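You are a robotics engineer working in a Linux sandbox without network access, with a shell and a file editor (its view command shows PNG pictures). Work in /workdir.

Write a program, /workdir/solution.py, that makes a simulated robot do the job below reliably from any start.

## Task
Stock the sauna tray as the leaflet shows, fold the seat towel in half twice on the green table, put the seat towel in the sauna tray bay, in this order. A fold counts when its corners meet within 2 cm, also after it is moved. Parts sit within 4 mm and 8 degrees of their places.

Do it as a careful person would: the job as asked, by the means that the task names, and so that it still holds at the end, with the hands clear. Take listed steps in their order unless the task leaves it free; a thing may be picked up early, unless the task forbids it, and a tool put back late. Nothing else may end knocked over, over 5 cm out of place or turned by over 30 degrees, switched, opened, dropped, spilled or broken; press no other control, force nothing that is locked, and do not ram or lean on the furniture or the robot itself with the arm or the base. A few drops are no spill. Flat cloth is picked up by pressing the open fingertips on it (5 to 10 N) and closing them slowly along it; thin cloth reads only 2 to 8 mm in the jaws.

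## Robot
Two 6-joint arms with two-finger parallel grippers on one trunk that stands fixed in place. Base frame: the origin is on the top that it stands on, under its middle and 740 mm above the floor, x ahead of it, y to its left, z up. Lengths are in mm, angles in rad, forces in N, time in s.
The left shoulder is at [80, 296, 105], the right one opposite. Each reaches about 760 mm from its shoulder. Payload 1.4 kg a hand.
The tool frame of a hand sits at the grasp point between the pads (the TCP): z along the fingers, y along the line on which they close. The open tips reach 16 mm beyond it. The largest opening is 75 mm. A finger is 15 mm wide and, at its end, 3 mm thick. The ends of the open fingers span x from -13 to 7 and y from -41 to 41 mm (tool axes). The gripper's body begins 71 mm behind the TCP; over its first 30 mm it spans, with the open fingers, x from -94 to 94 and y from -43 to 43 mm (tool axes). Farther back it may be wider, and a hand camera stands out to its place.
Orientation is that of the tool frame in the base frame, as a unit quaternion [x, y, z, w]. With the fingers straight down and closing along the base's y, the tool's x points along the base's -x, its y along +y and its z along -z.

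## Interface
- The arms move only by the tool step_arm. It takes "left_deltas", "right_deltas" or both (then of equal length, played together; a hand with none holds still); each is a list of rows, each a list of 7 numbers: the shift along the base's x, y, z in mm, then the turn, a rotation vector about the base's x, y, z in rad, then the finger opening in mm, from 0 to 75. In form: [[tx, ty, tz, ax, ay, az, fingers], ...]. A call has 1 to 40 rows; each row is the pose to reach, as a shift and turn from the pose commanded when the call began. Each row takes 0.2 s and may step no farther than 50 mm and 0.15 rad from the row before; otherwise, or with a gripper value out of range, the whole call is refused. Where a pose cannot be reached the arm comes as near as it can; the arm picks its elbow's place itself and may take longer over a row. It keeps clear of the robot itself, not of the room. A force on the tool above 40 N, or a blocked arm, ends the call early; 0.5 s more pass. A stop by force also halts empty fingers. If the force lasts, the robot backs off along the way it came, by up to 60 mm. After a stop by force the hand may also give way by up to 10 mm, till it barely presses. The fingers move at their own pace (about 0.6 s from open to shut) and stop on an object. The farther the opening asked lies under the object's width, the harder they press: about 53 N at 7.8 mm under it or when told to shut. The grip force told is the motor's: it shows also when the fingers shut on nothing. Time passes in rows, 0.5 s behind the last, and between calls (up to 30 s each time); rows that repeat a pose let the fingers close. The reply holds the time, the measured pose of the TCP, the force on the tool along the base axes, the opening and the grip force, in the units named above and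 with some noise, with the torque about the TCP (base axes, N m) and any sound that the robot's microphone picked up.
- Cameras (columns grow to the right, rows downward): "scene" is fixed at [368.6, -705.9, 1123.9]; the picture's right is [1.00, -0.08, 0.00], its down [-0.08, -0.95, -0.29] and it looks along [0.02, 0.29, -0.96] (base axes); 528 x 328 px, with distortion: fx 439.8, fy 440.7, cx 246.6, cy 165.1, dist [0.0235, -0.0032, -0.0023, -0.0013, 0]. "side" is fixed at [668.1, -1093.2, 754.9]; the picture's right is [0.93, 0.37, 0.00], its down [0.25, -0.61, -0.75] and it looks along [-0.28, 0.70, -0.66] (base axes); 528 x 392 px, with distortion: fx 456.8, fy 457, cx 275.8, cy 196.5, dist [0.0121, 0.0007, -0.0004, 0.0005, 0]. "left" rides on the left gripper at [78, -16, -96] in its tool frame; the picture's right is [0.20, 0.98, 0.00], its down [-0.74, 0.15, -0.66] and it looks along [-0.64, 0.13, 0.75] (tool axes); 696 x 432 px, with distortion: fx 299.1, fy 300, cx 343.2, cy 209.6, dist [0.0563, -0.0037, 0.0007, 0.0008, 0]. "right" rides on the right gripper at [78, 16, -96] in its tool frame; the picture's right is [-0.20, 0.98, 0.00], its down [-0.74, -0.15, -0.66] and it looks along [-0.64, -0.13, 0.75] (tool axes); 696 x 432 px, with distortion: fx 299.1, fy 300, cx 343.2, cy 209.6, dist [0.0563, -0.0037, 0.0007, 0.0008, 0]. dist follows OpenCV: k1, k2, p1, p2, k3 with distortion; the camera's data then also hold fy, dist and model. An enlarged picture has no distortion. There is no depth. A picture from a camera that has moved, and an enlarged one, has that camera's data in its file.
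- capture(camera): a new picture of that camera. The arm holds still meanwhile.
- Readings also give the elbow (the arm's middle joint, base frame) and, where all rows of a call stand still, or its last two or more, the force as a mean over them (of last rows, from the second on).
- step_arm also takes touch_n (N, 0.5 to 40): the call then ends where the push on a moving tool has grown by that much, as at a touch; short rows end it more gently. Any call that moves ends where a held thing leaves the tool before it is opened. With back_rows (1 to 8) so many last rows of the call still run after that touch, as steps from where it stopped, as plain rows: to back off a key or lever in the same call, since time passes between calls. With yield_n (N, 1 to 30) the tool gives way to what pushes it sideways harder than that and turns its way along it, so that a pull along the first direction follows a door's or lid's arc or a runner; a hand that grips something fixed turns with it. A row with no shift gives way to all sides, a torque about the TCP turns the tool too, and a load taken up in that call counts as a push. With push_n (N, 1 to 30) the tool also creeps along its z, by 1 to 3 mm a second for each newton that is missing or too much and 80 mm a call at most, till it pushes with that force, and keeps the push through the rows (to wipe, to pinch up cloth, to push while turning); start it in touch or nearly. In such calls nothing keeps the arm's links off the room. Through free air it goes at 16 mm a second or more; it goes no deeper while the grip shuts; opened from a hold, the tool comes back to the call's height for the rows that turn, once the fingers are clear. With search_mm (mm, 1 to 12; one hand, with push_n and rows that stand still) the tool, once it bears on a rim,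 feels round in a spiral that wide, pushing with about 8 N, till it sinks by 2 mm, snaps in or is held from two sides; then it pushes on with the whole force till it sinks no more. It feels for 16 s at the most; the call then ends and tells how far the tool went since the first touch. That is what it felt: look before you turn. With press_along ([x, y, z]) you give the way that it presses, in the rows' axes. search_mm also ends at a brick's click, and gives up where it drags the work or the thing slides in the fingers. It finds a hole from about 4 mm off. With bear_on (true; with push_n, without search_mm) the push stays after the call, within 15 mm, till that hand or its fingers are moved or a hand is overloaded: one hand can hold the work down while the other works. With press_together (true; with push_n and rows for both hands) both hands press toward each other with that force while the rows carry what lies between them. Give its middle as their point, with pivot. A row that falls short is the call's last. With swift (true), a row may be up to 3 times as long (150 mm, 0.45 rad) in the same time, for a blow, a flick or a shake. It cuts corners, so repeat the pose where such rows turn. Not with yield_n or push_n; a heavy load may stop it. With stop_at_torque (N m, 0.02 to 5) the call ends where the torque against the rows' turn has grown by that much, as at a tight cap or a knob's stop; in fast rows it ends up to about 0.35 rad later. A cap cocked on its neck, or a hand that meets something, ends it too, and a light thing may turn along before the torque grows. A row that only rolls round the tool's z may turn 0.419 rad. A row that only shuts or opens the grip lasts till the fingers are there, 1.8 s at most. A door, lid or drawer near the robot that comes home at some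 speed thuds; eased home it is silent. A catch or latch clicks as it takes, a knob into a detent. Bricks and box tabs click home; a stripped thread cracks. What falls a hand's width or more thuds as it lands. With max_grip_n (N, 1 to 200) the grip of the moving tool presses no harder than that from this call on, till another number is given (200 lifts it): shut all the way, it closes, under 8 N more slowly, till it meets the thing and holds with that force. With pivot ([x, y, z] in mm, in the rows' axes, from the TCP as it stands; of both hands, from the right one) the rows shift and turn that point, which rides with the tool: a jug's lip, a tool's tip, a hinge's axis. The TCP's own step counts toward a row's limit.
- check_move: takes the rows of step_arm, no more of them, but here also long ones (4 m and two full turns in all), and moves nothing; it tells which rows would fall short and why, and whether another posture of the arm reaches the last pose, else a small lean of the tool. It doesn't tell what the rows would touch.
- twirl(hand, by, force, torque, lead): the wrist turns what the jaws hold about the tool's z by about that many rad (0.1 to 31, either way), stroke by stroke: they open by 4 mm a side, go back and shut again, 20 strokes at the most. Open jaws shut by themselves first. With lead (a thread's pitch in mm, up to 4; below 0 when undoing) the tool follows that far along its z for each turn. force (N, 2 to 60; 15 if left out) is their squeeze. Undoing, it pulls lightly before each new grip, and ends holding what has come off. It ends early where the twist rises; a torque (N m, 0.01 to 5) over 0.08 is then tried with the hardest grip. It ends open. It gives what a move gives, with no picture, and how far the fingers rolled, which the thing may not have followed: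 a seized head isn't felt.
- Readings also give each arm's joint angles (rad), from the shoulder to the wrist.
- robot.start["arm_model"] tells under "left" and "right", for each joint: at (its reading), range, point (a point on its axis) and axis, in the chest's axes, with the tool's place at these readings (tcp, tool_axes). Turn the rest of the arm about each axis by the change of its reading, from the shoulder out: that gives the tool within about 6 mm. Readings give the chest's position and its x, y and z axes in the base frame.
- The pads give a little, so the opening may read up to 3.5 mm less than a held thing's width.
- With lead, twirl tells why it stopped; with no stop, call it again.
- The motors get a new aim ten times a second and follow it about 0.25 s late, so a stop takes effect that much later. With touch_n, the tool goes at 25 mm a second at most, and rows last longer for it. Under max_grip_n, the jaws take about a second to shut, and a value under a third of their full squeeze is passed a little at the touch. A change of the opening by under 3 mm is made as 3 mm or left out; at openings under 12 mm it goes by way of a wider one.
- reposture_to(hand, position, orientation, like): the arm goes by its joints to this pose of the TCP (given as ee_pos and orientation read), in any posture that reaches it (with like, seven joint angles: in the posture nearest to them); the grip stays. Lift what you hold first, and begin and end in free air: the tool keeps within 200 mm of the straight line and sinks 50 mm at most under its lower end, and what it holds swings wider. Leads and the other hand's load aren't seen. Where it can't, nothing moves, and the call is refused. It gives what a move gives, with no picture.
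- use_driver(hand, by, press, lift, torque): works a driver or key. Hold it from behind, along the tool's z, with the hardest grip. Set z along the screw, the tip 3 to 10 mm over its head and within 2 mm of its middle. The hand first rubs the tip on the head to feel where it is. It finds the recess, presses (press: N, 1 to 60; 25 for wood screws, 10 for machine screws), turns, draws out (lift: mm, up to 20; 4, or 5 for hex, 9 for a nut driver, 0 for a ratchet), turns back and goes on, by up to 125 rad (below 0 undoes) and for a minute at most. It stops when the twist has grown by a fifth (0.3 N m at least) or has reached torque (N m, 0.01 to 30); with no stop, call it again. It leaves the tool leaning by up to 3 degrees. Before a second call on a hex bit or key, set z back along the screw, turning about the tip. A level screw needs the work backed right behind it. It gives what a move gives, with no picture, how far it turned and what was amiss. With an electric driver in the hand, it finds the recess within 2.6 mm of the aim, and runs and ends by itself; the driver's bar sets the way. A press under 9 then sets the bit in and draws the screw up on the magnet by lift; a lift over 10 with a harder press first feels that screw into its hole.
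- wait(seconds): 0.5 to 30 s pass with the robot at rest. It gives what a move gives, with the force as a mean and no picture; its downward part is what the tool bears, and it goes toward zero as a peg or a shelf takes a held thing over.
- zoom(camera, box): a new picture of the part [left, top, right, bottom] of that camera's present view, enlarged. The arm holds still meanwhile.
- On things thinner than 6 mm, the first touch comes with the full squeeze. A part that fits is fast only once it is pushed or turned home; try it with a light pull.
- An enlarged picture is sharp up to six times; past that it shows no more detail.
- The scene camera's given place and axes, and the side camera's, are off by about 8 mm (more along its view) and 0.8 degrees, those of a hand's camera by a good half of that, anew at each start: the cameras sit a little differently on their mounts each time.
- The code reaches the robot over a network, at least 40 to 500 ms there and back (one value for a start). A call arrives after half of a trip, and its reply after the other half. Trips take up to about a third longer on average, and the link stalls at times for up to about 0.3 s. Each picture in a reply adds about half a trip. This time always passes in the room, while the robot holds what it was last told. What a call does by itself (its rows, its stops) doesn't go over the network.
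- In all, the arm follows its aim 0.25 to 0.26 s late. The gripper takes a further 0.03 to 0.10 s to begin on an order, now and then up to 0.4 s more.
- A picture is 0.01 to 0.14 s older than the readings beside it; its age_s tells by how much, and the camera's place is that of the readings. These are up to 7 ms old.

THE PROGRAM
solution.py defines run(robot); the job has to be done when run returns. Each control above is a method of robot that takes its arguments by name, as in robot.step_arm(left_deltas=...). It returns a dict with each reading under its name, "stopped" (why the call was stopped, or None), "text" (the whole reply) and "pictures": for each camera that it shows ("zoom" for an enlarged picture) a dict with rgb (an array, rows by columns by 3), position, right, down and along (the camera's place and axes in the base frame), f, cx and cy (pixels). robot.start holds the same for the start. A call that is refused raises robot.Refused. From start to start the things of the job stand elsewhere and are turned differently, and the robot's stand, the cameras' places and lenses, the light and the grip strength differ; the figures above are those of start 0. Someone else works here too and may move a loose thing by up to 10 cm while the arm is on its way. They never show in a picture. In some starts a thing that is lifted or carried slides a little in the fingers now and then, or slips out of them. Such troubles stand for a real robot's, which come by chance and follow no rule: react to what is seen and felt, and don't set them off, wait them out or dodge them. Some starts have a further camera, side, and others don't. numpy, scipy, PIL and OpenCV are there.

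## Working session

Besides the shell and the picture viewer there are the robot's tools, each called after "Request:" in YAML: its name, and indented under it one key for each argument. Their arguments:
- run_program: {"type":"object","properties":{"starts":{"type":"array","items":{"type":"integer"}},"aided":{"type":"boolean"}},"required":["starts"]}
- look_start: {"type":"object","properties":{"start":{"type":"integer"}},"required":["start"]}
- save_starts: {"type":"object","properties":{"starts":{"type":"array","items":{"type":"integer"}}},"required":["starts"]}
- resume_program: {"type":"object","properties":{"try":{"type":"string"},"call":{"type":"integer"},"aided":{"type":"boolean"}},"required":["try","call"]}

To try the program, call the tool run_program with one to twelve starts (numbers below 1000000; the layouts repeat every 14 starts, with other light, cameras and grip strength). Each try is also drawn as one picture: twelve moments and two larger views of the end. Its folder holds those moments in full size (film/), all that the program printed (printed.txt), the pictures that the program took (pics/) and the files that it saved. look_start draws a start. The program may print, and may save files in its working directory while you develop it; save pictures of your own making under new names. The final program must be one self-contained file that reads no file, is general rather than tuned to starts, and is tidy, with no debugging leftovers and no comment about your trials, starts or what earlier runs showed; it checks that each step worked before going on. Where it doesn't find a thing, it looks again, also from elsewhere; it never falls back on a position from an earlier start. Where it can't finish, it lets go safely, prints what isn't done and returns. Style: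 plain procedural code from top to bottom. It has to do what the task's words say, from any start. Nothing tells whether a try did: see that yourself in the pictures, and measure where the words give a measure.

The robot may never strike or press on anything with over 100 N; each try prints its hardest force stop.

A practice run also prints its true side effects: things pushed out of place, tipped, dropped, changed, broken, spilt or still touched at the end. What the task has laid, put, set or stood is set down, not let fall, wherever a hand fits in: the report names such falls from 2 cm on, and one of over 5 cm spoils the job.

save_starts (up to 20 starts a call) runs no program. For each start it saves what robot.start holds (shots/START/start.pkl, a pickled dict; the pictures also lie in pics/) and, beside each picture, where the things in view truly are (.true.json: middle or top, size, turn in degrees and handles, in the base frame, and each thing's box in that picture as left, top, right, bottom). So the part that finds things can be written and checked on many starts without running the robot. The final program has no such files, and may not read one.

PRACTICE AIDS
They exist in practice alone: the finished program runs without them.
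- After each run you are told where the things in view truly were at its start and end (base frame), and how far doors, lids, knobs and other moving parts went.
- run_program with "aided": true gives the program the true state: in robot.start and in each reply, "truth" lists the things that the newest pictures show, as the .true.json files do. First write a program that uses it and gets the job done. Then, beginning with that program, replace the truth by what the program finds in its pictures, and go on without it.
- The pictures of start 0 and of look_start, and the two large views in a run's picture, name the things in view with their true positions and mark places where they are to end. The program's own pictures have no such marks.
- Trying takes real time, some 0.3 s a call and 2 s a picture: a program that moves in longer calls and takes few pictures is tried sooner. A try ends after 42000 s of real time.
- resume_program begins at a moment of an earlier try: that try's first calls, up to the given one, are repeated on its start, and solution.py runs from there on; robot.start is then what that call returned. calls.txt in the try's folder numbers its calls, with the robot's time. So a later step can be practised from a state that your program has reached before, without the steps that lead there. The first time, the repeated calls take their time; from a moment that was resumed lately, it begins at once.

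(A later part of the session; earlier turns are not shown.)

```bash
cd /workdir; cat dev/src/10_geometry.py dev/src/15_body.py dev/src/20_things.py
```

```text
"""Stock the sauna tray, fold the seat towel in half twice and lay it in the tray's bay.

Lengths are in mm, angles in rad. A pose is a 4 x 4 matrix; most helpers also take stacks of them.
"""
from contextlib import suppress
from types import SimpleNamespace

import cv2
import numpy as np
from numpy.linalg import inv, norm
from scipy.optimize import least_squares
from scipy.spatial.transform import Rotation


# ---------------------------------------------------------------- poses

def turn(axis, angle):
    """A rotation about x, y or z (axis 0, 1 or 2)."""
    angle = np.asarray(angle, float)
    i, j = (axis + 1) % 3, (axis + 2) % 3
    T = np.zeros(angle.shape + (4, 4))
    T[..., axis, axis] = T[..., 3, 3] = 1
    T[..., i, i] = T[..., j, j] = np.cos(angle)
    T[..., j, i] = np.sin(angle)
    T[..., i, j] = -np.sin(angle)
    return T


def shift(x, y, z):
    point = np.stack(np.broadcast_arrays(x, y, z), -1)
    T = np.tile(np.eye(4), point.shape[:-1] + (1, 1))
    T[..., :3, 3] = point
    return T


def to_pose(vector):
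    """The pose for a shift and a rotation vector."""
    vector = np.asarray(vector, float)
    T = shift(vector[..., 0], vector[..., 1], vector[..., 2])
    T[..., :3, :3] = Rotation.from_rotvec(vector[..., 3:].reshape(-1, 3)).as_matrix().reshape(T[..., :3, :3].shape)
    return T


def to_vector(T):
    rotation = Rotation.from_matrix(T[..., :3, :3].reshape(-1, 3, 3)).as_rotvec()
    return np.concatenate([T[..., :3, 3], rotation.reshape(T.shape[:-2] + (3,))], -1)


def apply(T, points):
    return points @ np.swapaxes(T[..., :3, :3], -1, -2) + T[..., None, :3, 3]


def unit(vector):
    return vector / np.maximum(norm(vector, axis=-1, keepdims=True), 1e-9)


def heading(vector):
    return np.arctan2(vector[..., 1], vector[..., 0])


def grid(*axes):
    """Every combination of the given values, one in a row."""
    return np.stack(np.meshgrid(*axes, indexing="ij"), -1).reshape(-1, len(axes)).astype(float)


def blend(start, end, steps):
    """Poses on the straight line from start to end, both included."""
    share = np.linspace(0, 1, steps + 1)[:, None]
    poses = to_pose(share * to_vector(inv(start) @ end))
    return start @ poses


# ---------------------------------------------------------------- the arms

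SIDE = {"left": -1.0, "right": 1.0}
OTHER = {"left": "right", "right": "left"}
JOINT_LOW = np.array([-2.583, -1.536, 0.5, -1.536, 0.1, -2.059])
JOINT_HIGH = np.array([3.019, 2.059, 3.054, 1.536, 3.04, 2.059])
UPPER_ARM, FOREARM, WRIST_DROP, TOOL_OFFSET = 264.0, (245.0, 60.0), 74.0, (44.0, 166.3)
DOWN = turn(1, np.pi)


def arm_foot(hand):
    return np.array([60.0, -300.0 * SIDE[hand], 105.0])


def links(hand, q):
    """The poses of upper arm, forearm, wrist and tool for the joint angles q."""
    side = SIDE[hand]
    upper = shift(*arm_foot(hand)) @ turn(2, side * q[..., 0]) @ shift(20, 0, 0) @ turn(1, q[..., 1])
    fore = upper @ shift(0, 0, UPPER_ARM) @ turn(1, q[..., 2] - np.pi / 2)
    wrist = fore @ shift(FOREARM[0], 0, FOREARM[1]) @ turn(1, q[..., 3] - np.pi / 2)
    tool = wrist @ shift(0, 0, -WRIST_DROP) @ turn(0, side * (np.pi / 2 - q[..., 4])) @ turn(2, -side * q[..., 5])
    return upper, fore, wrist, tool @ shift(-TOOL_OFFSET[0], 0, -TOOL_OFFSET[1]) @ DOWN


def inverse_kinematics(hand, T):
    """The elbow-up joint angles for a tool pose; NaN where it is out of reach."""
    side = SIDE[hand]
    wrist = T[..., :3, :] @ np.array([-TOOL_OFFSET[0], 0, -TOOL_OFFSET[1], 1]) - arm_foot(hand)
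    yaw = heading(wrist)
    M = turn(2, -yaw) @ T @ DOWN
    pitch = np.arctan2(M[..., 0, 2], M[..., 2, 2])
    sway = np.arcsin(np.clip(M[..., 1, 2], -1, 1))
    roll = np.arctan2(M[..., 1, 0], M[..., 1, 1])
    out = norm(wrist[..., :2], axis=-1) - 20 + WRIST_DROP * np.sin(pitch)
    up = wrist[..., 2] + WRIST_DROP * np.cos(pitch)
    fore = norm(FOREARM)
    cosine = (out ** 2 + up ** 2 - UPPER_ARM ** 2 - fore ** 2) / (2 * UPPER_ARM * fore)
    bend = np.arccos(np.where(abs(cosine) < 1, cosine, np.nan))
    shoulder = np.arctan2(out, up) - np.arctan2(fore * np.sin(bend), UPPER_ARM + fore * np.cos(bend))
    elbow = bend + np.arctan2(FOREARM[1], FOREARM[0])
    return np.stack([side * yaw, shoulder, elbow, pitch - shoulder - elbow + np.pi,
                     np.pi / 2 + side * sway, -side * roll], -1)


def joint_room(q, count=6):
    """How far the first so many joints stay from their limits."""
    return np.nan_to_num(np.minimum(q - JOINT_LOW, JOINT_HIGH - q)[..., :count].min(-1), nan=-1.0)


def tool_at(point, yaw, tilt, roll=0.0):
    """Fingers down at a point, tipped forward by tilt towards the heading yaw, then rolled."""
    point = np.asarray(point, float)
    place = shift(point[..., 0], point[..., 1], point[..., 2])
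    return place @ turn(2, yaw) @ turn(1, -np.asarray(tilt)) @ turn(2, roll) @ DOWN


def spheres(start, end, count):
    """Rows of centre and radius along a line."""
    return np.linspace(start, end, count, dtype=float)


def moved(T, balls):
    centres = apply(T, balls[:, :3])
    return np.concatenate([centres, np.broadcast_to(balls[:, 3:], centres.shape[:-1] + (1,))], -1)


def hand_spheres(hand, opening):
    """The convex pieces of a hand in its tool frame, each as rows of centre and radius."""
    slices = [(14, -8, 2, 3), (4, -16, 3, 3), (-8, -27, 5, 4), (-22, -39, 7, 4), (-38, -56, 10, 4), (-55, -82, 13, 4)]
    finger = [spheres((7 - r, opening / 2 + r, z, r), (back + r, opening / 2 + r, z, r), n) for z, back, r, n in slices]
    fingers = [np.vstack(rows) * [1, side, 1, 1] for side in (-1, 1) for rows in (finger[:4], finger[3:])]
    rail = np.c_[grid(np.linspace(-82, -7, 4), np.linspace(-31, 31, 4), [-82]), np.full(16, 15)]
    motor = np.vstack([spheres((-44, 0, -112, 32), (-44, 0, -170, 38), 4), spheres((-80, -14, -108, 17), (-80, 14, -108, 17), 2)])
    camera = np.array([[86, 17 * SIDE[hand], -110, 20.0]])
    return fingers + [rail, motor, camera, spheres((-10, 0, -125, 8), (75, 14 * SIDE[hand], -122, 8), 7)]


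# Upper arm, forearm and wrist in their own frames, and the foot that they stand on.
LINK_SPHERES = [np.vstack([[0, 0, 0, 54], np.c_[grid([0], [-14, 14], np.linspace(38, UPPER_ARM, 7)), np.full(14, 33)]]),
                np.vstack([spheres((0, 0, 0, 45), (60, 0, 60, 42), 3), spheres((100, 0, 60, 38), (245, 0, 60, 40), 5)]),
                np.vstack([spheres((0, 0, 0, 40), (65, 0, -WRIST_DROP, 40), 4), [[25, 0, -WRIST_DROP, 38]]])]
FOOT_SPHERES = spheres((0, 0, -75, 55), (0, 0, 0, 55), 3)


# ---------------------------------------------------------------- the things

# Colours relative to the table's green: log(red / green), log(blue / green), log(brightness).
COLOURS = {
    "table": (0.0, 0.0, 0.0),
    "brown glass": (0.5, -0.14, -0.5),
    "black": (0.27, 0.17, -0.65),
    "white": (0.14, 0.23, 0.6),
    "label": (0.17, 0.13, 0.45),
    "blue": (-0.29, 0.67, 0.1),
    "green": (-0.31, -0.33, -0.2),
    "yellow": (0.32, -0.84, 0.17),
    "orange": (0.5, -0.74, -0.16),
    "brown cap": (0.59, -0.23, -0.25),
    "soap": (0.32, 0.09, -0.72),
    "wood": (0.26, -0.04, 0.48),
    "bristle": (0.2, 0.03, 0.22),
    "pink": (0.82, 0.42, 0.33),
    "stone": (0.16, 0.19, 0.14),
    "insert": (0.35, 0.1, -0.38),
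    "tray": (0.49, -0.16, 0.05),
    "paper": (0.15, 0.22, 0.7),
    "wall": (0.82, 0.09, -0.3),
}
ROUGH = {"stone": True, "bristle": True, "wood": False}
GREY = np.array([0.15, 0.22], np.float32)
COLOUR_INDEX = {name: i for i, name in enumerate(COLOURS)}


def rounded_box(size, radius):
    """Vertices of an upright box with rounded edges."""
    size = np.array(size, float)
    directions = unit(grid([0, 0.5, 1], [0, 0.5, 1], [0, 0.5, 1])[1:])
    corner = size / 2 - radius + radius * directions
    return np.vstack([corner * sign for sign in grid([-1, 1], [-1, 1], [-1, 1])]) + [0, 0, size[2] / 2]


def rings(profile, count=48):
    """Vertices of a solid of revolution, from its (radius, height) pairs."""
    angle = np.arange(count) * 2 * np.pi / count
    return np.vstack([np.c_[r * np.cos(angle), r * np.sin(angle), np.full(count, z)] for r, z in profile])


def box_skin(size, paint, step):
    """Rows of point, normal, area and colour that cover an upright box."""
    rows = []
    for axis in range(3):
        counts = [1 if i == axis else max(2, round(size[i] / step)) for i in range(3)]
        face = grid(*[(np.arange(n) + 0.5) / n - 0.5 for n in counts]) * size + [0, 0, size[2] / 2]
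        area = np.prod(size) / size[axis] / len(face)
        for normal in (np.eye(3)[axis], -np.eye(3)[axis]):
            rows += [[*p, *normal, area, COLOUR_INDEX[paint(*p)]] for p in face + normal * size[axis] / 2]
    return np.array(rows)


def box_thing(size, radius, paint, step, **more):
    return SimpleNamespace(size=np.array(size, float), round=False, pieces=[rounded_box(size, radius)], edges=None,
                           skin=box_skin(size, paint, step), **more)


def box_part(size, radius, paint, pocket, turns):
    """A box-shaped part; turns are the headings in its pocket that look the same."""
    return box_thing(size, radius, paint, 7, pocket=pocket, turns=np.array(turns))


def bottle_part(width, height, body, cap, pocket):
    r, neck, shoulder, label = width / 2, height - 16.0, height - 28.0, (height - 72.0, height - 42.0)
    bands = [(0, 0, r, 0, body), (r, 0, r, label[0], body), (r, label[0], r, label[1], "label"),
             (r, label[1], r, shoulder, body), (r, shoulder, 10, neck, body),
             (10, neck, 10, height, cap), (10, height, 0, height, cap)]
    rows = []
    for r0, z0, r1, z1, colour in bands:
        length = np.hypot(r1 - r0, z1 - z0)
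        count = int(np.ceil(length / 10))
        for share, angle in grid((np.arange(count) + 0.5) / count, np.arange(10) * np.pi / 5):
            radius, out = r0 + share * (r1 - r0), np.array([np.cos(angle), np.sin(angle)])
            rows.append([*radius * out, z0 + share * (z1 - z0), *out * (z1 - z0) / length, (r0 - r1) / length,
                         radius * np.pi / 5 * length / count, COLOUR_INDEX[colour]])
    pieces = [rings([(r - 1, 0), (r, 1), (r, shoulder), (10, neck)]), rings([(10, neck), (10, height)])]
    return SimpleNamespace(size=np.array([width, width, height], float), round=True, pieces=pieces, edges=None,
                           skin=np.array(rows), pocket=pocket, turns=np.arange(24) * np.pi / 12)


def timer_paint(x, y, z):
    if y > -8.9 or abs(x) > 5 or not 42 < z < 123:
        return "wood"
    return "pink" if z < 77 else "white"


# The parts in the order of the leaflet's steps, each with its pocket in the tray's frame.
PARTS = {
    "pumice stone": box_part((42, 20, 75), 5, lambda x, y, z: "stone", (-95.6, -87), (0, np.pi)),
    "nail brush": box_part((34, 24, 85), 2, lambda x, y, z: "wood" if y > 0 else "bristle", (-32.3, -87), (0,)),
    "soap": box_part((50, 24, 70), 4, lambda x, y, z: "soap", (92.3, -87), (0, np.pi)),
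    "sand timer": box_part((30, 18, 130), 2, timer_paint, (26, -87), (0,)),
    "tar bottle": bottle_part(38, 113, "brown glass", "black", (98.5, -147)),
    "birch bottle": bottle_part(29, 98, "green", "yellow", (33, -147)),
    "honey bottle": bottle_part(41, 80, "orange", "brown cap", (-30.3, -147)),
    "lotion bottle": bottle_part(34, 103, "white", "blue", (-96.5, -147)),
}
PARTS["nail brush"].pieces = [rounded_box((34, 12, 85), 3) + [0, 6, 0], rounded_box((29.5, 12, 81), 1) + [0, -6, 2]]

# The tray's frame: origin under its middle, y from the pockets towards the bay.
TRAY_SIZE, TRAY_FLOOR, BAY_SIZE, BAY_MIDDLE = (270.0, 360.0, 30.0), 5.0, (256.0, 235.0), (0.0, 55.5)


def edge_line(start, end, step):
    """Rows of point and direction along a straight edge."""
    start, end = np.array(start, float), np.array(end, float)
    count = max(2, int(norm(end - start) / step))
    share = (np.arange(count)[:, None] + 0.5) / count
    return np.c_[start + share * (end - start), np.tile(unit(end - start), (count, 1))]


def edge_rectangle(x, y, z, width, depth, step):
    corners = np.array([[-1, -1, 0], [1, -1, 0], [1, 1, 0], [-1, 1, 0]]) * [width / 2, depth / 2, 0] + [x, y, z]
    return np.vstack([edge_line(corners[i - 1], corners[i], step) for i in range(4)])


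def tray_edges():
    """The tray's rim and the mouths of its pockets, which are 2 mm wider than their parts."""
    width, depth, top = TRAY_SIZE
    rows = [edge_rectangle(0, 0, top, width, depth, 8), edge_rectangle(*BAY_MIDDLE, top, *BAY_SIZE, 8)]
    for part in PARTS.values():
        if part.round:
            mouth = rings([(part.size[0] / 2 + 1, 0)], 28)
            rows.append(np.c_[mouth + [*part.pocket, top], np.cross([0, 0, 1], unit(mouth))])
        else:
            rows.append(edge_rectangle(*part.pocket, top, *part.size[:2] + 2, 4))
    return np.vstack(rows)


TRAY = box_thing(TRAY_SIZE, 0, lambda x, y, z: "insert" if y < -62 else "tray", 25)
TRAY.edges = tray_edges()
LEAFLET, LEAFLET_LEAN = box_thing((420, 2, 297), 0, lambda x, y, z: "paper", 35), -0.47
```

```bash
cd /workdir; cat dev/src/30_vision.py dev/src/40_arms.py
```

```text
# ---------------------------------------------------------------- pictures

def make_view(picture):
    """A picture without distortion, with its lens, its given pose and its colours relative to the table's."""
    lens = np.array([[picture["f"], 0, picture["cx"]], [0, picture.get("fy", picture["f"]), picture["cy"]], [0, 0, 1]])
    rgb, hidden = picture["rgb"].astype(np.float32), np.zeros(picture["rgb"].shape[:2], np.uint8)
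    if "dist" in picture:
        maps = cv2.initUndistortRectifyMap(lens, np.array(picture["dist"], float), None, lens, hidden.shape[::-1], cv2.CV_32FC1)
        rgb = cv2.remap(rgb, *maps, cv2.INTER_LINEAR, borderMode=cv2.BORDER_REPLICATE)
        hidden = cv2.remap(hidden, *maps, cv2.INTER_NEAREST, borderValue=1)
    rgb = cv2.GaussianBlur(rgb, (0, 0), 0.7)
    pose = shift(*picture["position"])
    pose[:3, :3] = Rotation.from_matrix(np.array([picture["right"], picture["down"], picture["along"]]).T).as_matrix()
    log = np.log(rgb + 8)
    colour = np.dstack([log[..., 0] - log[..., 1], log[..., 2] - log[..., 1], log.mean(2)])
    green = (colour[..., 0] < -0.06) & (colour[..., 1] < -0.12) & (colour[..., 2] > 3.6)
    colour -= np.median(colour[green], 0) if green.mean() > 0.01 else np.array([-0.2, -0.3, 4.8], np.float32)
    return SimpleNamespace(rgb=rgb, lens=lens, pose=pose, colour=colour, size=np.array(rgb.shape[1::-1]),
                           hidden=hidden, floor=-np.inf, likeness={}, scale=lens[0, 0] / (abs(pose[2, 3]) + 100))


def to_pixels(view, points):
    """Pixels of points that are given in the camera's frame."""
    return points[..., :2] / np.maximum(points[..., 2:], 1) * view.lens.diagonal()[:2] + view.lens[:2, 2]


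def project(view, points):
    return to_pixels(view, apply(inv(view.pose), np.asarray(points, float)))


def unproject(view, pixels, height):
    """Where the pixels' rays meet a level plane."""
    flat = (np.asarray(pixels, float) - view.lens[:2, 2]) / view.lens.diagonal()[:2]
    rays = np.concatenate([flat, np.ones_like(flat[..., :1])], -1) @ view.pose[:3, :3].T
    return view.pose[:3, 3] + rays * (height - view.pose[2, 3]) / np.minimum(rays[..., 2:], -1e-3)


def sample(image, pixels, outside=0):
    if not pixels.size:
        return np.zeros(pixels.shape[:-1] + image.shape[2:])
    rows = pixels.reshape(-1, pixels.shape[-2], 2).astype(np.float32)
    values = [cv2.remap(image, block, None, cv2.INTER_LINEAR, borderValue=(outside,) * 4)
              for block in np.split(rows, range(30000, len(rows), 30000))]
    return np.concatenate(values).reshape(pixels.shape[:-1] + image.shape[2:])


def hide(view, points):
    """Mark the picture as covered by the convex body with these vertices."""
    local = apply(inv(view.pose), points)
    if (local[:, 2] > 5).sum() > 2:
        hull = cv2.convexHull(np.clip(to_pixels(view, local[local[:, 2] > 5]), -9000, 9000).astype(np.int32))
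        cv2.fillConvexPoly(view.hidden, hull, 1)
        cv2.polylines(view.hidden, [hull], True, 1, 3)


def in_sight(view, pixels):
    return sample(view.hidden.astype(np.float32), pixels, 1) < 0.01


def roughness(view):
    """From 0 to 1, how speckled or ribbed the picture is within a few millimetres of each pixel."""
    light = np.uint8(np.clip(128 + 60 * view.colour[..., 2], 0, 255))
    size = 2 * int(min(4.5 * view.scale, 12)) + 1
    ripple = cv2.medianBlur(cv2.absdiff(light, cv2.medianBlur(light, size)), size)
    return np.clip((ripple.astype(np.float32) - 1) / 3, 0, 1)


def likeness(view, name):
    """From 0 to 1, how much each pixel looks like the named colour in any light or shade."""
    if name not in view.likeness:
        target = np.array(COLOURS[name], np.float32)
        spread = 0.07 + 0.22 * norm(target[:2] - GREY)
        off = (view.colour - target) / np.float32([spread, spread, 0.5])
        off[..., 2] *= np.where((off[..., 2] < 0) & (target[2] > 0.2), 0.7, 1)
        if norm(target[:2] - GREY) < 0.2:
            off[..., 0] *= np.where(off[..., 0] > 0, 0.5, 1)
        view.likeness[name] = 1 / (1 + ((off ** 2).sum(2) / 3) ** 2)
        if target[2] > 0.4:
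            view.likeness[name] = np.maximum(view.likeness[name], np.float32(0.7) * (view.rgb[..., :2].min(2) > 246))
        if name in ROUGH and view.scale > 0.9:
            view.likeness[name] *= 1 - 0.6 * abs(roughness(view) - ROUGH[name])
    return view.likeness[name]


def colour_scores(view, thing, poses, thinning=1):
    """For each pose, how well the thing's colours are found inside its outline and not round it."""
    if not 0 < len(poses) <= 3000:
        blocks = [colour_scores(view, thing, poses[i:i + 3000], thinning) for i in range(0, len(poses), 3000)]
        return np.concatenate([np.zeros(0), *blocks])
    skin = thing.skin[np.random.default_rng(0).permutation(len(thing.skin))[::thinning]]
    colours = skin[:, 7].astype(int)
    maps = {i: likeness(view, list(COLOURS)[i]) for i in set(colours)}
    local = inv(view.pose) @ poses
    points = apply(local, skin[:, :3])
    pixels = to_pixels(view, points)
    normals = skin[:, 3:6] @ np.swapaxes(local[:, :3, :3], 1, 2)
    facing = np.maximum(-(normals * unit(points)).sum(-1), 0) * skin[:, 6]
    seen = facing * in_sight(view, pixels)
    areas = np.array([(0.4 * facing + 0.6 * seen)[:, colours == i].sum(1) + 1 for i in maps])
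    matches = np.array([(sample(maps[i], pixels[:, colours == i]) * seen[:, colours == i]).sum(1) for i in maps])
    inside = (matches / areas ** 0.6).sum(0) / (areas ** 0.4).sum(0)

    outward = rings([(1, 0)], 12)[:, :2]
    extreme = np.take_along_axis(pixels, (pixels @ outward.T).argmax(1)[..., None], 1)
    margin = np.sqrt(thinning ** 0.5 * skin[:, 6].mean()) * view.lens[0, 0] / np.maximum(points[:, :1, 2:], 20)
    ring = extreme + margin * outward
    ring = np.hstack([ring + share * (np.roll(ring, 1, 1) - ring) for share in (0, 0.25, 0.5, 0.75)])
    same = np.max(list(maps.values()), 0) * (1 - view.hidden)
    return inside - 0.6 * sample(same, ring, 0.2).mean(1)


def outline(view, thing, pose):
    """Rows of point and direction, in the thing's frame, along the edges that it shows in the view."""
    if thing.edges is not None:
        return thing.edges
    local = inv(view.pose) @ pose
    flat = [to_pixels(view, apply(local, piece)).astype(np.float32) for piece in thing.pieces]
    hulls = [cv2.convexHull(pixels, returnPoints=False)[:, 0] for pixels in flat]
    rows = []
    for i, piece in enumerate(thing.pieces):
        loop = piece[np.r_[hulls[i], hulls[i][0]]]
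        along = np.r_[0, np.cumsum(norm(np.diff(to_pixels(view, apply(local, loop)), axis=0), axis=1))]
        at = np.linspace(0, along[-1], 120 if i == 0 else 40, endpoint=False)
        points = np.stack([np.interp(at, along, axis) for axis in loop.T], 1)
        directions = unit(np.diff(loop, axis=0))[np.searchsorted(along, at, "right") - 1]
        others = [flat[j][hulls[j]] for j in range(len(flat)) if j != i]
        free = [all(cv2.pointPolygonTest(other, (float(u), float(v)), True) < -1 for other in others)
                for u, v in to_pixels(view, apply(local, points))]
        rows.append(np.c_[points, directions][free])
    rows = np.vstack(rows)
    return rows[apply(pose, rows[:, :3])[:, 2] > view.floor]


def edge_pixels(view, edges, pose):
    """The edges' pixels and their unit directions along and across."""
    pixels = project(view, apply(pose, edges[:, :3]))
    along = unit(project(view, apply(pose, edges[:, :3] + 0.1 * edges[:, 3:])) - pixels)
    return pixels, along, along[:, ::-1] * [1, -1]


def edge_scores(view, edges, poses, blur):
    """For poses close to the first, how well their edges fall on the picture's."""
    image = cv2.GaussianBlur(np.log(view.rgb + 12), (0, 0), blur)
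    gx, gy = blur * cv2.Sobel(image, -1, 1, 0), blur * cv2.Sobel(image, -1, 0, 1)
    xx, xy, yy = (gx * gx).sum(2), (gx * gy).sum(2), (gy * gy).sum(2)
    field = np.dstack([xx - yy, 2 * xy]) * ((1 - view.hidden) / (xx + yy + 0.3))[..., None]
    angle = 2 * heading(edge_pixels(view, edges, poses[0])[2])
    found = sample(field, project(view, apply(poses, edges[:, :3])))
    return (found[..., 0] @ np.cos(angle) + found[..., 1] @ np.sin(angle)) / len(edges)


def fit_edges(view, thing, pose, expected, doubt, reach):
    """Move a pose till the thing's edges lie on the picture's, searching about reach pixels across them.

    Gives the pose, the information that the picture holds about it, and the share of the edges
    in sight that was found.
    """
    length = 2 if thing.edges is not None else np.clip(3 * view.scale, 2, 7)
    for width in np.geomspace(reach, 1, 10):
        edges = outline(view, thing, pose)
        pixels, along, across = edge_pixels(view, edges, pose)
        steps = np.arange(-2.5 * width - 1.5, 2.5 * width + 1.6, 0.5)
        lines = pixels[:, None] + across[:, None] * steps[:, None]
        profile = np.mean([sample(view.rgb, lines + k * along[:, None]) for k in np.linspace(-length, length, 7)], 0)
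        change, grey = profile[:, 2:] - profile[:, :-2], unit(profile[:, 1:-1] + 8)
        lighter = (change * grey).sum(2, keepdims=True)
        slope = np.hypot(lighter[..., 0], 2 * norm(change - lighter * grey, axis=2)) / np.sqrt(profile.mean((1, 2)) + 10)[:, None]
        before, middle, after = slope[:, :-2], slope[:, 1:-1], slope[:, 2:]
        peaks = (middle >= before) * (middle >= after) * np.sqrt(middle) * np.exp(-0.5 * (steps[2:-2] / width) ** 2)
        best = np.arange(len(edges)), peaks.argmax(1)
        bend = np.minimum(before[best] - 2 * middle[best] + after[best], -1e-6)
        offset = steps[2:-2][best[1]] + np.clip(0.25 * (before[best] - after[best]) / bend, -0.5, 0.5)
        seen = in_sight(view, lines[:, [0, -1]]).all(1)
        weight = seen * (peaks[best] > 0) * np.minimum(middle[best] / 0.7, 1) ** 2 / (1 + (1.5 * offset / width) ** 2)
        nudged = project(view, apply(pose @ to_pose(np.eye(6) * 1e-4), edges[:, :3]))
        jacobian = ((nudged - pixels) * across).sum(-1).T / 1e-4
        trust = (1 if thing.edges is not None else 0.25 / (1 + (0.5 * view.scale) ** 2)) / width
        information = trust * jacobian.T @ (jacobian * weight[:, None])
        pull = trust * jacobian.T @ (weight * offset) - inv(doubt) @ to_vector(inv(expected) @ pose)
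        pose = pose @ to_pose(np.linalg.solve(information + inv(doubt), pull))
    return pose, information, weight.sum() / max(seen.sum(), 20)


def doubt_about(pose, centre, shifts, turns):
    """The covariance, in the pose's frame, of shifts along and turns about the axes of the pose centre."""
    spread = np.r_[np.broadcast_to(shifts, 3), np.broadcast_to(turns, 3)]
    moves = to_vector(inv(pose) @ centre @ to_pose(np.diag(spread) * 1e-3) @ inv(centre) @ pose) * 1e3
    return moves.T @ moves


DRAWS = np.vstack([np.zeros(6), np.random.default_rng(0).normal(size=(399, 6))])


def locate(view, thing, expected, doubt):
    """Find a thing near its expected pose; doubt is that pose's covariance in its own frame."""
    pose, spread = expected, np.linalg.cholesky(doubt + 1e-10 * np.eye(6))
    for scale in (1.4, 0.7, 0.35, 0.2):
        poses = pose @ to_pose(scale * np.roll(DRAWS, int(scale * 10), 1) @ spread.T)
        cost = (to_vector(inv(expected) @ poses) @ inv(spread).T) ** 2
        pose = poses[(colour_scores(view, thing, poses) - 0.004 * cost.sum(1)).argmax()]
    if thing.edges is not None:
        for scale, blur in ((0.3, 4), (0.15, 3), (0.07, 2)):
            poses = pose @ to_pose(scale * np.vstack([np.roll(DRAWS, k, 1) for k in range(3)]) @ spread.T)
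            pose = poses[edge_scores(view, thing.edges, poses, blur).argmax()]
    pose, information, share = fit_edges(view, thing, pose, expected, doubt + 1e-10 * np.eye(6), 4)
    return SimpleNamespace(pose=pose, information=information, share=share,
                           colour=colour_scores(view, thing, pose[None])[0])


# ---------------------------------------------------------------- the real arms and their cameras

class Trouble(Exception):
    """A step did not work."""


# An arm's errors: offsets of its six joints, a shift of its foot, and shift and turn of its camera on the mount.
ERROR_SPREAD = np.r_[[0.012] * 3, [0.04] * 3, [4] * 3, 4, 4, 7, [0.008] * 3]
MID_POSTURE = np.array([-0.2, 0.07, 1.73, 1.34, 1.57, -0.2])


def foot_shift(hand, errors):
    """The foot's shift, reckoned so that the joints' offsets leave the tool in place in the middle of its reach."""
    drift = links(hand, MID_POSTURE + errors[:6])[3] - links(hand, MID_POSTURE)[3]
    return shift(*errors[6:9] - drift[:3, 3])


def true_links(job, hand, q):
    errors = job.arms[hand].errors
    return foot_shift(hand, errors) @ np.array(links(hand, q + errors[:6]))


def joints_for(job, hand, T):
    """The joint readings at which the tool truly has this pose."""
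    errors = job.arms[hand].errors
    return inverse_kinematics(hand, inv(foot_shift(hand, errors)) @ T) - errors[:6]


def joints_now(job, hand):
    return np.delete(job.reading[hand + "_joint angles"], 2)


def tool_now(job, hand):
    return true_links(job, hand, joints_now(job, hand))[3]


def mount(job, hand):
    return job.arms[hand].mount @ to_pose(job.arms[hand].errors[9:])


def gap(job, hand):
    return job.reading[hand + "_finger_gap"]


def holding(job):
    """Whether the right hand's opening still fits the part that it took."""
    return job.load is not None and job.load.width - 6 < gap(job, "right") < job.load.width + 3


def body_now(job, hand):
    """The convex pieces of an arm as it stands."""
    *arm, tool = true_links(job, hand, joints_now(job, hand))
    pieces = [moved(T, balls) for T, balls in zip(arm, LINK_SPHERES)] + [moved(shift(*arm_foot(hand)), FOOT_SPHERES)]
    return [moved(tool, balls) for balls in hand_spheres(hand, gap(job, hand))] + pieces


def play(job, paths, openings=None, **options):
    """Run paths of joint readings, one row for each posture. Gives why they were stopped, if they were."""
    count = len(next(iter(paths.values())))
    for first in range(0, count, 20):
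        rows = {}
        for hand, path in paths.items():
            start, poses = links(hand, joints_now(job, hand))[3], links(hand, path[first:first + 20])[3]
            fingers = np.broadcast_to((openings or {}).get(hand, job.arms[hand].opening), count)[first:first + 20]
            rows[hand] = np.c_[poses[:, :3, 3] - start[:3, 3], to_vector(poses @ inv(start))[:, 3:], fingers]
            job.arms[hand].opening = fingers[-1]
        lead = int(max(max(norm(row[0, :3]) / 48, norm(row[0, 3:6]) / 0.14) for row in rows.values()))
        ramp = np.c_[np.outer(np.arange(1, lead + 1) / (lead + 1), np.ones(6)), np.ones(lead)]
        deltas = {hand + "_deltas": np.vstack([ramp * row[0], row]).tolist() for hand, row in rows.items()}
        try:
            job.reading = job.robot.step_arm(**deltas, **options)
        except job.robot.Refused as refusal:
            raise Trouble(f"the robot refused a move ({refusal})") from None
        if job.load and not holding(job):
            raise Trouble(f"the {job.load.name} slipped in the fingers")
        if job.reading["stopped"]:
            return job.reading["stopped"]
    return None


def paced(paths, step):
    """The paths in as many even rows as it takes for no tool to go faster than step in a row."""
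    length = 0
    for hand, path in paths.items():
        poses = links(hand, path)[3]
        moves = to_vector(inv(poses[:-1]) @ poses[1:])
        turns = np.maximum(norm(moves[:, 3:], axis=1), 0.7 * abs(np.diff(path, axis=0)).max(1))
        length = np.maximum(length, np.maximum(norm(moves[:, :3], axis=1), 320 * turns) + 1e-6)
    along = np.r_[0, np.cumsum(length)]
    at = np.linspace(0, along[-1], int(along[-1] / step) + 2)[1:]
    return {hand: np.stack([np.interp(at, along, joint) for joint in path.T], 1) for hand, path in paths.items()}


def reachable(job, hand, poses):
    """The joint path through these tool poses."""
    path = joints_for(job, hand, poses)
    if np.maximum(joint_room(path), joint_room(path + [0, 0, 0.2, 0, 0, 0])).min() < -0.02:
        raise Trouble(f"the {hand} hand can't reach along its way")
    return path


def straight(job, hand, *goals):
    """The joint path that takes the tool along straight lines through these poses."""
    corners = [tool_now(job, hand), *goals]
    return reachable(job, hand, np.vstack([blend(a, b, 12) for a, b in zip(corners, corners[1:])]))


def follow(job, paths, step=30, openings=None):
    """Go along joint paths on which nothing should be met."""
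    stopped = play(job, paced(paths, step), openings)
    if stopped:
        raise Trouble(f"the arm {stopped.split(';')[0]}")
    for hand, path in paths.items():
        if norm((true_links(job, hand, path[-1])[3] - tool_now(job, hand))[:3, 3]) > 30:
            raise Trouble(f"the {hand} arm fell short of its goal")


def settle(job, hand, goal, tolerance=0.8, tries=4):
    """Make up for the joints' friction till the tool stands at the goal."""
    for _ in range(tries):
        error = to_vector(inv(goal) @ tool_now(job, hand))
        if max(norm(error[:3]), 80 * norm(error[3:])) < tolerance:
            break
        follow(job, {hand: straight(job, hand, goal)}, 15)


def set_fingers(job, hand, openings, **options):
    openings = np.atleast_1d(openings)
    return play(job, {hand: np.tile(joints_now(job, hand), (len(openings), 1))}, {hand: openings}, **options)


def look(job, camera, points=None):
    """A view from a camera, enlarged on the points if there are any, with its true pose and the robot masked out."""
    if points is None:
        view = make_view(job.robot.capture(camera=camera)["pictures"][camera])
    else:
        whole = job.cameras[camera]
        whole.pose = job.scene_pose if camera == "scene" else tool_now(job, camera) @ mount(job, camera)
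        pixels = np.clip(project(whole, points), 0, whole.size)
        half = whole.size / 2 * np.clip((np.ptp(pixels, axis=0) / whole.size).max(), 1 / 6, 1)
        middle = np.clip((pixels.min(0) + pixels.max(0)) / 2, half, whole.size - half)
        box = np.clip(np.r_[middle - half, middle + half], 0, np.tile(whole.size, 2)).tolist()
        view = make_view(job.robot.zoom(camera=camera, box=box)["pictures"]["zoom"])
    view.pose = job.scene_pose if camera == "scene" else tool_now(job, camera) @ mount(job, camera)
    if points is not None:
        view.scale = view.lens[0, 0] / norm(np.mean(points, 0) - view.pose[:3, 3])
    directions = unit(grid(*[(-1, 0, 1)] * 3))
    for hand in SIDE:
        pieces = body_now(job, hand)
        for balls in pieces[:5] if hand == camera else pieces:
            margin = 1.5 if hand == camera else 10
            hide(view, (balls[:, None, :3] + (balls[:, None, 3:] + margin) * directions).reshape(-1, 3))
    return view
```

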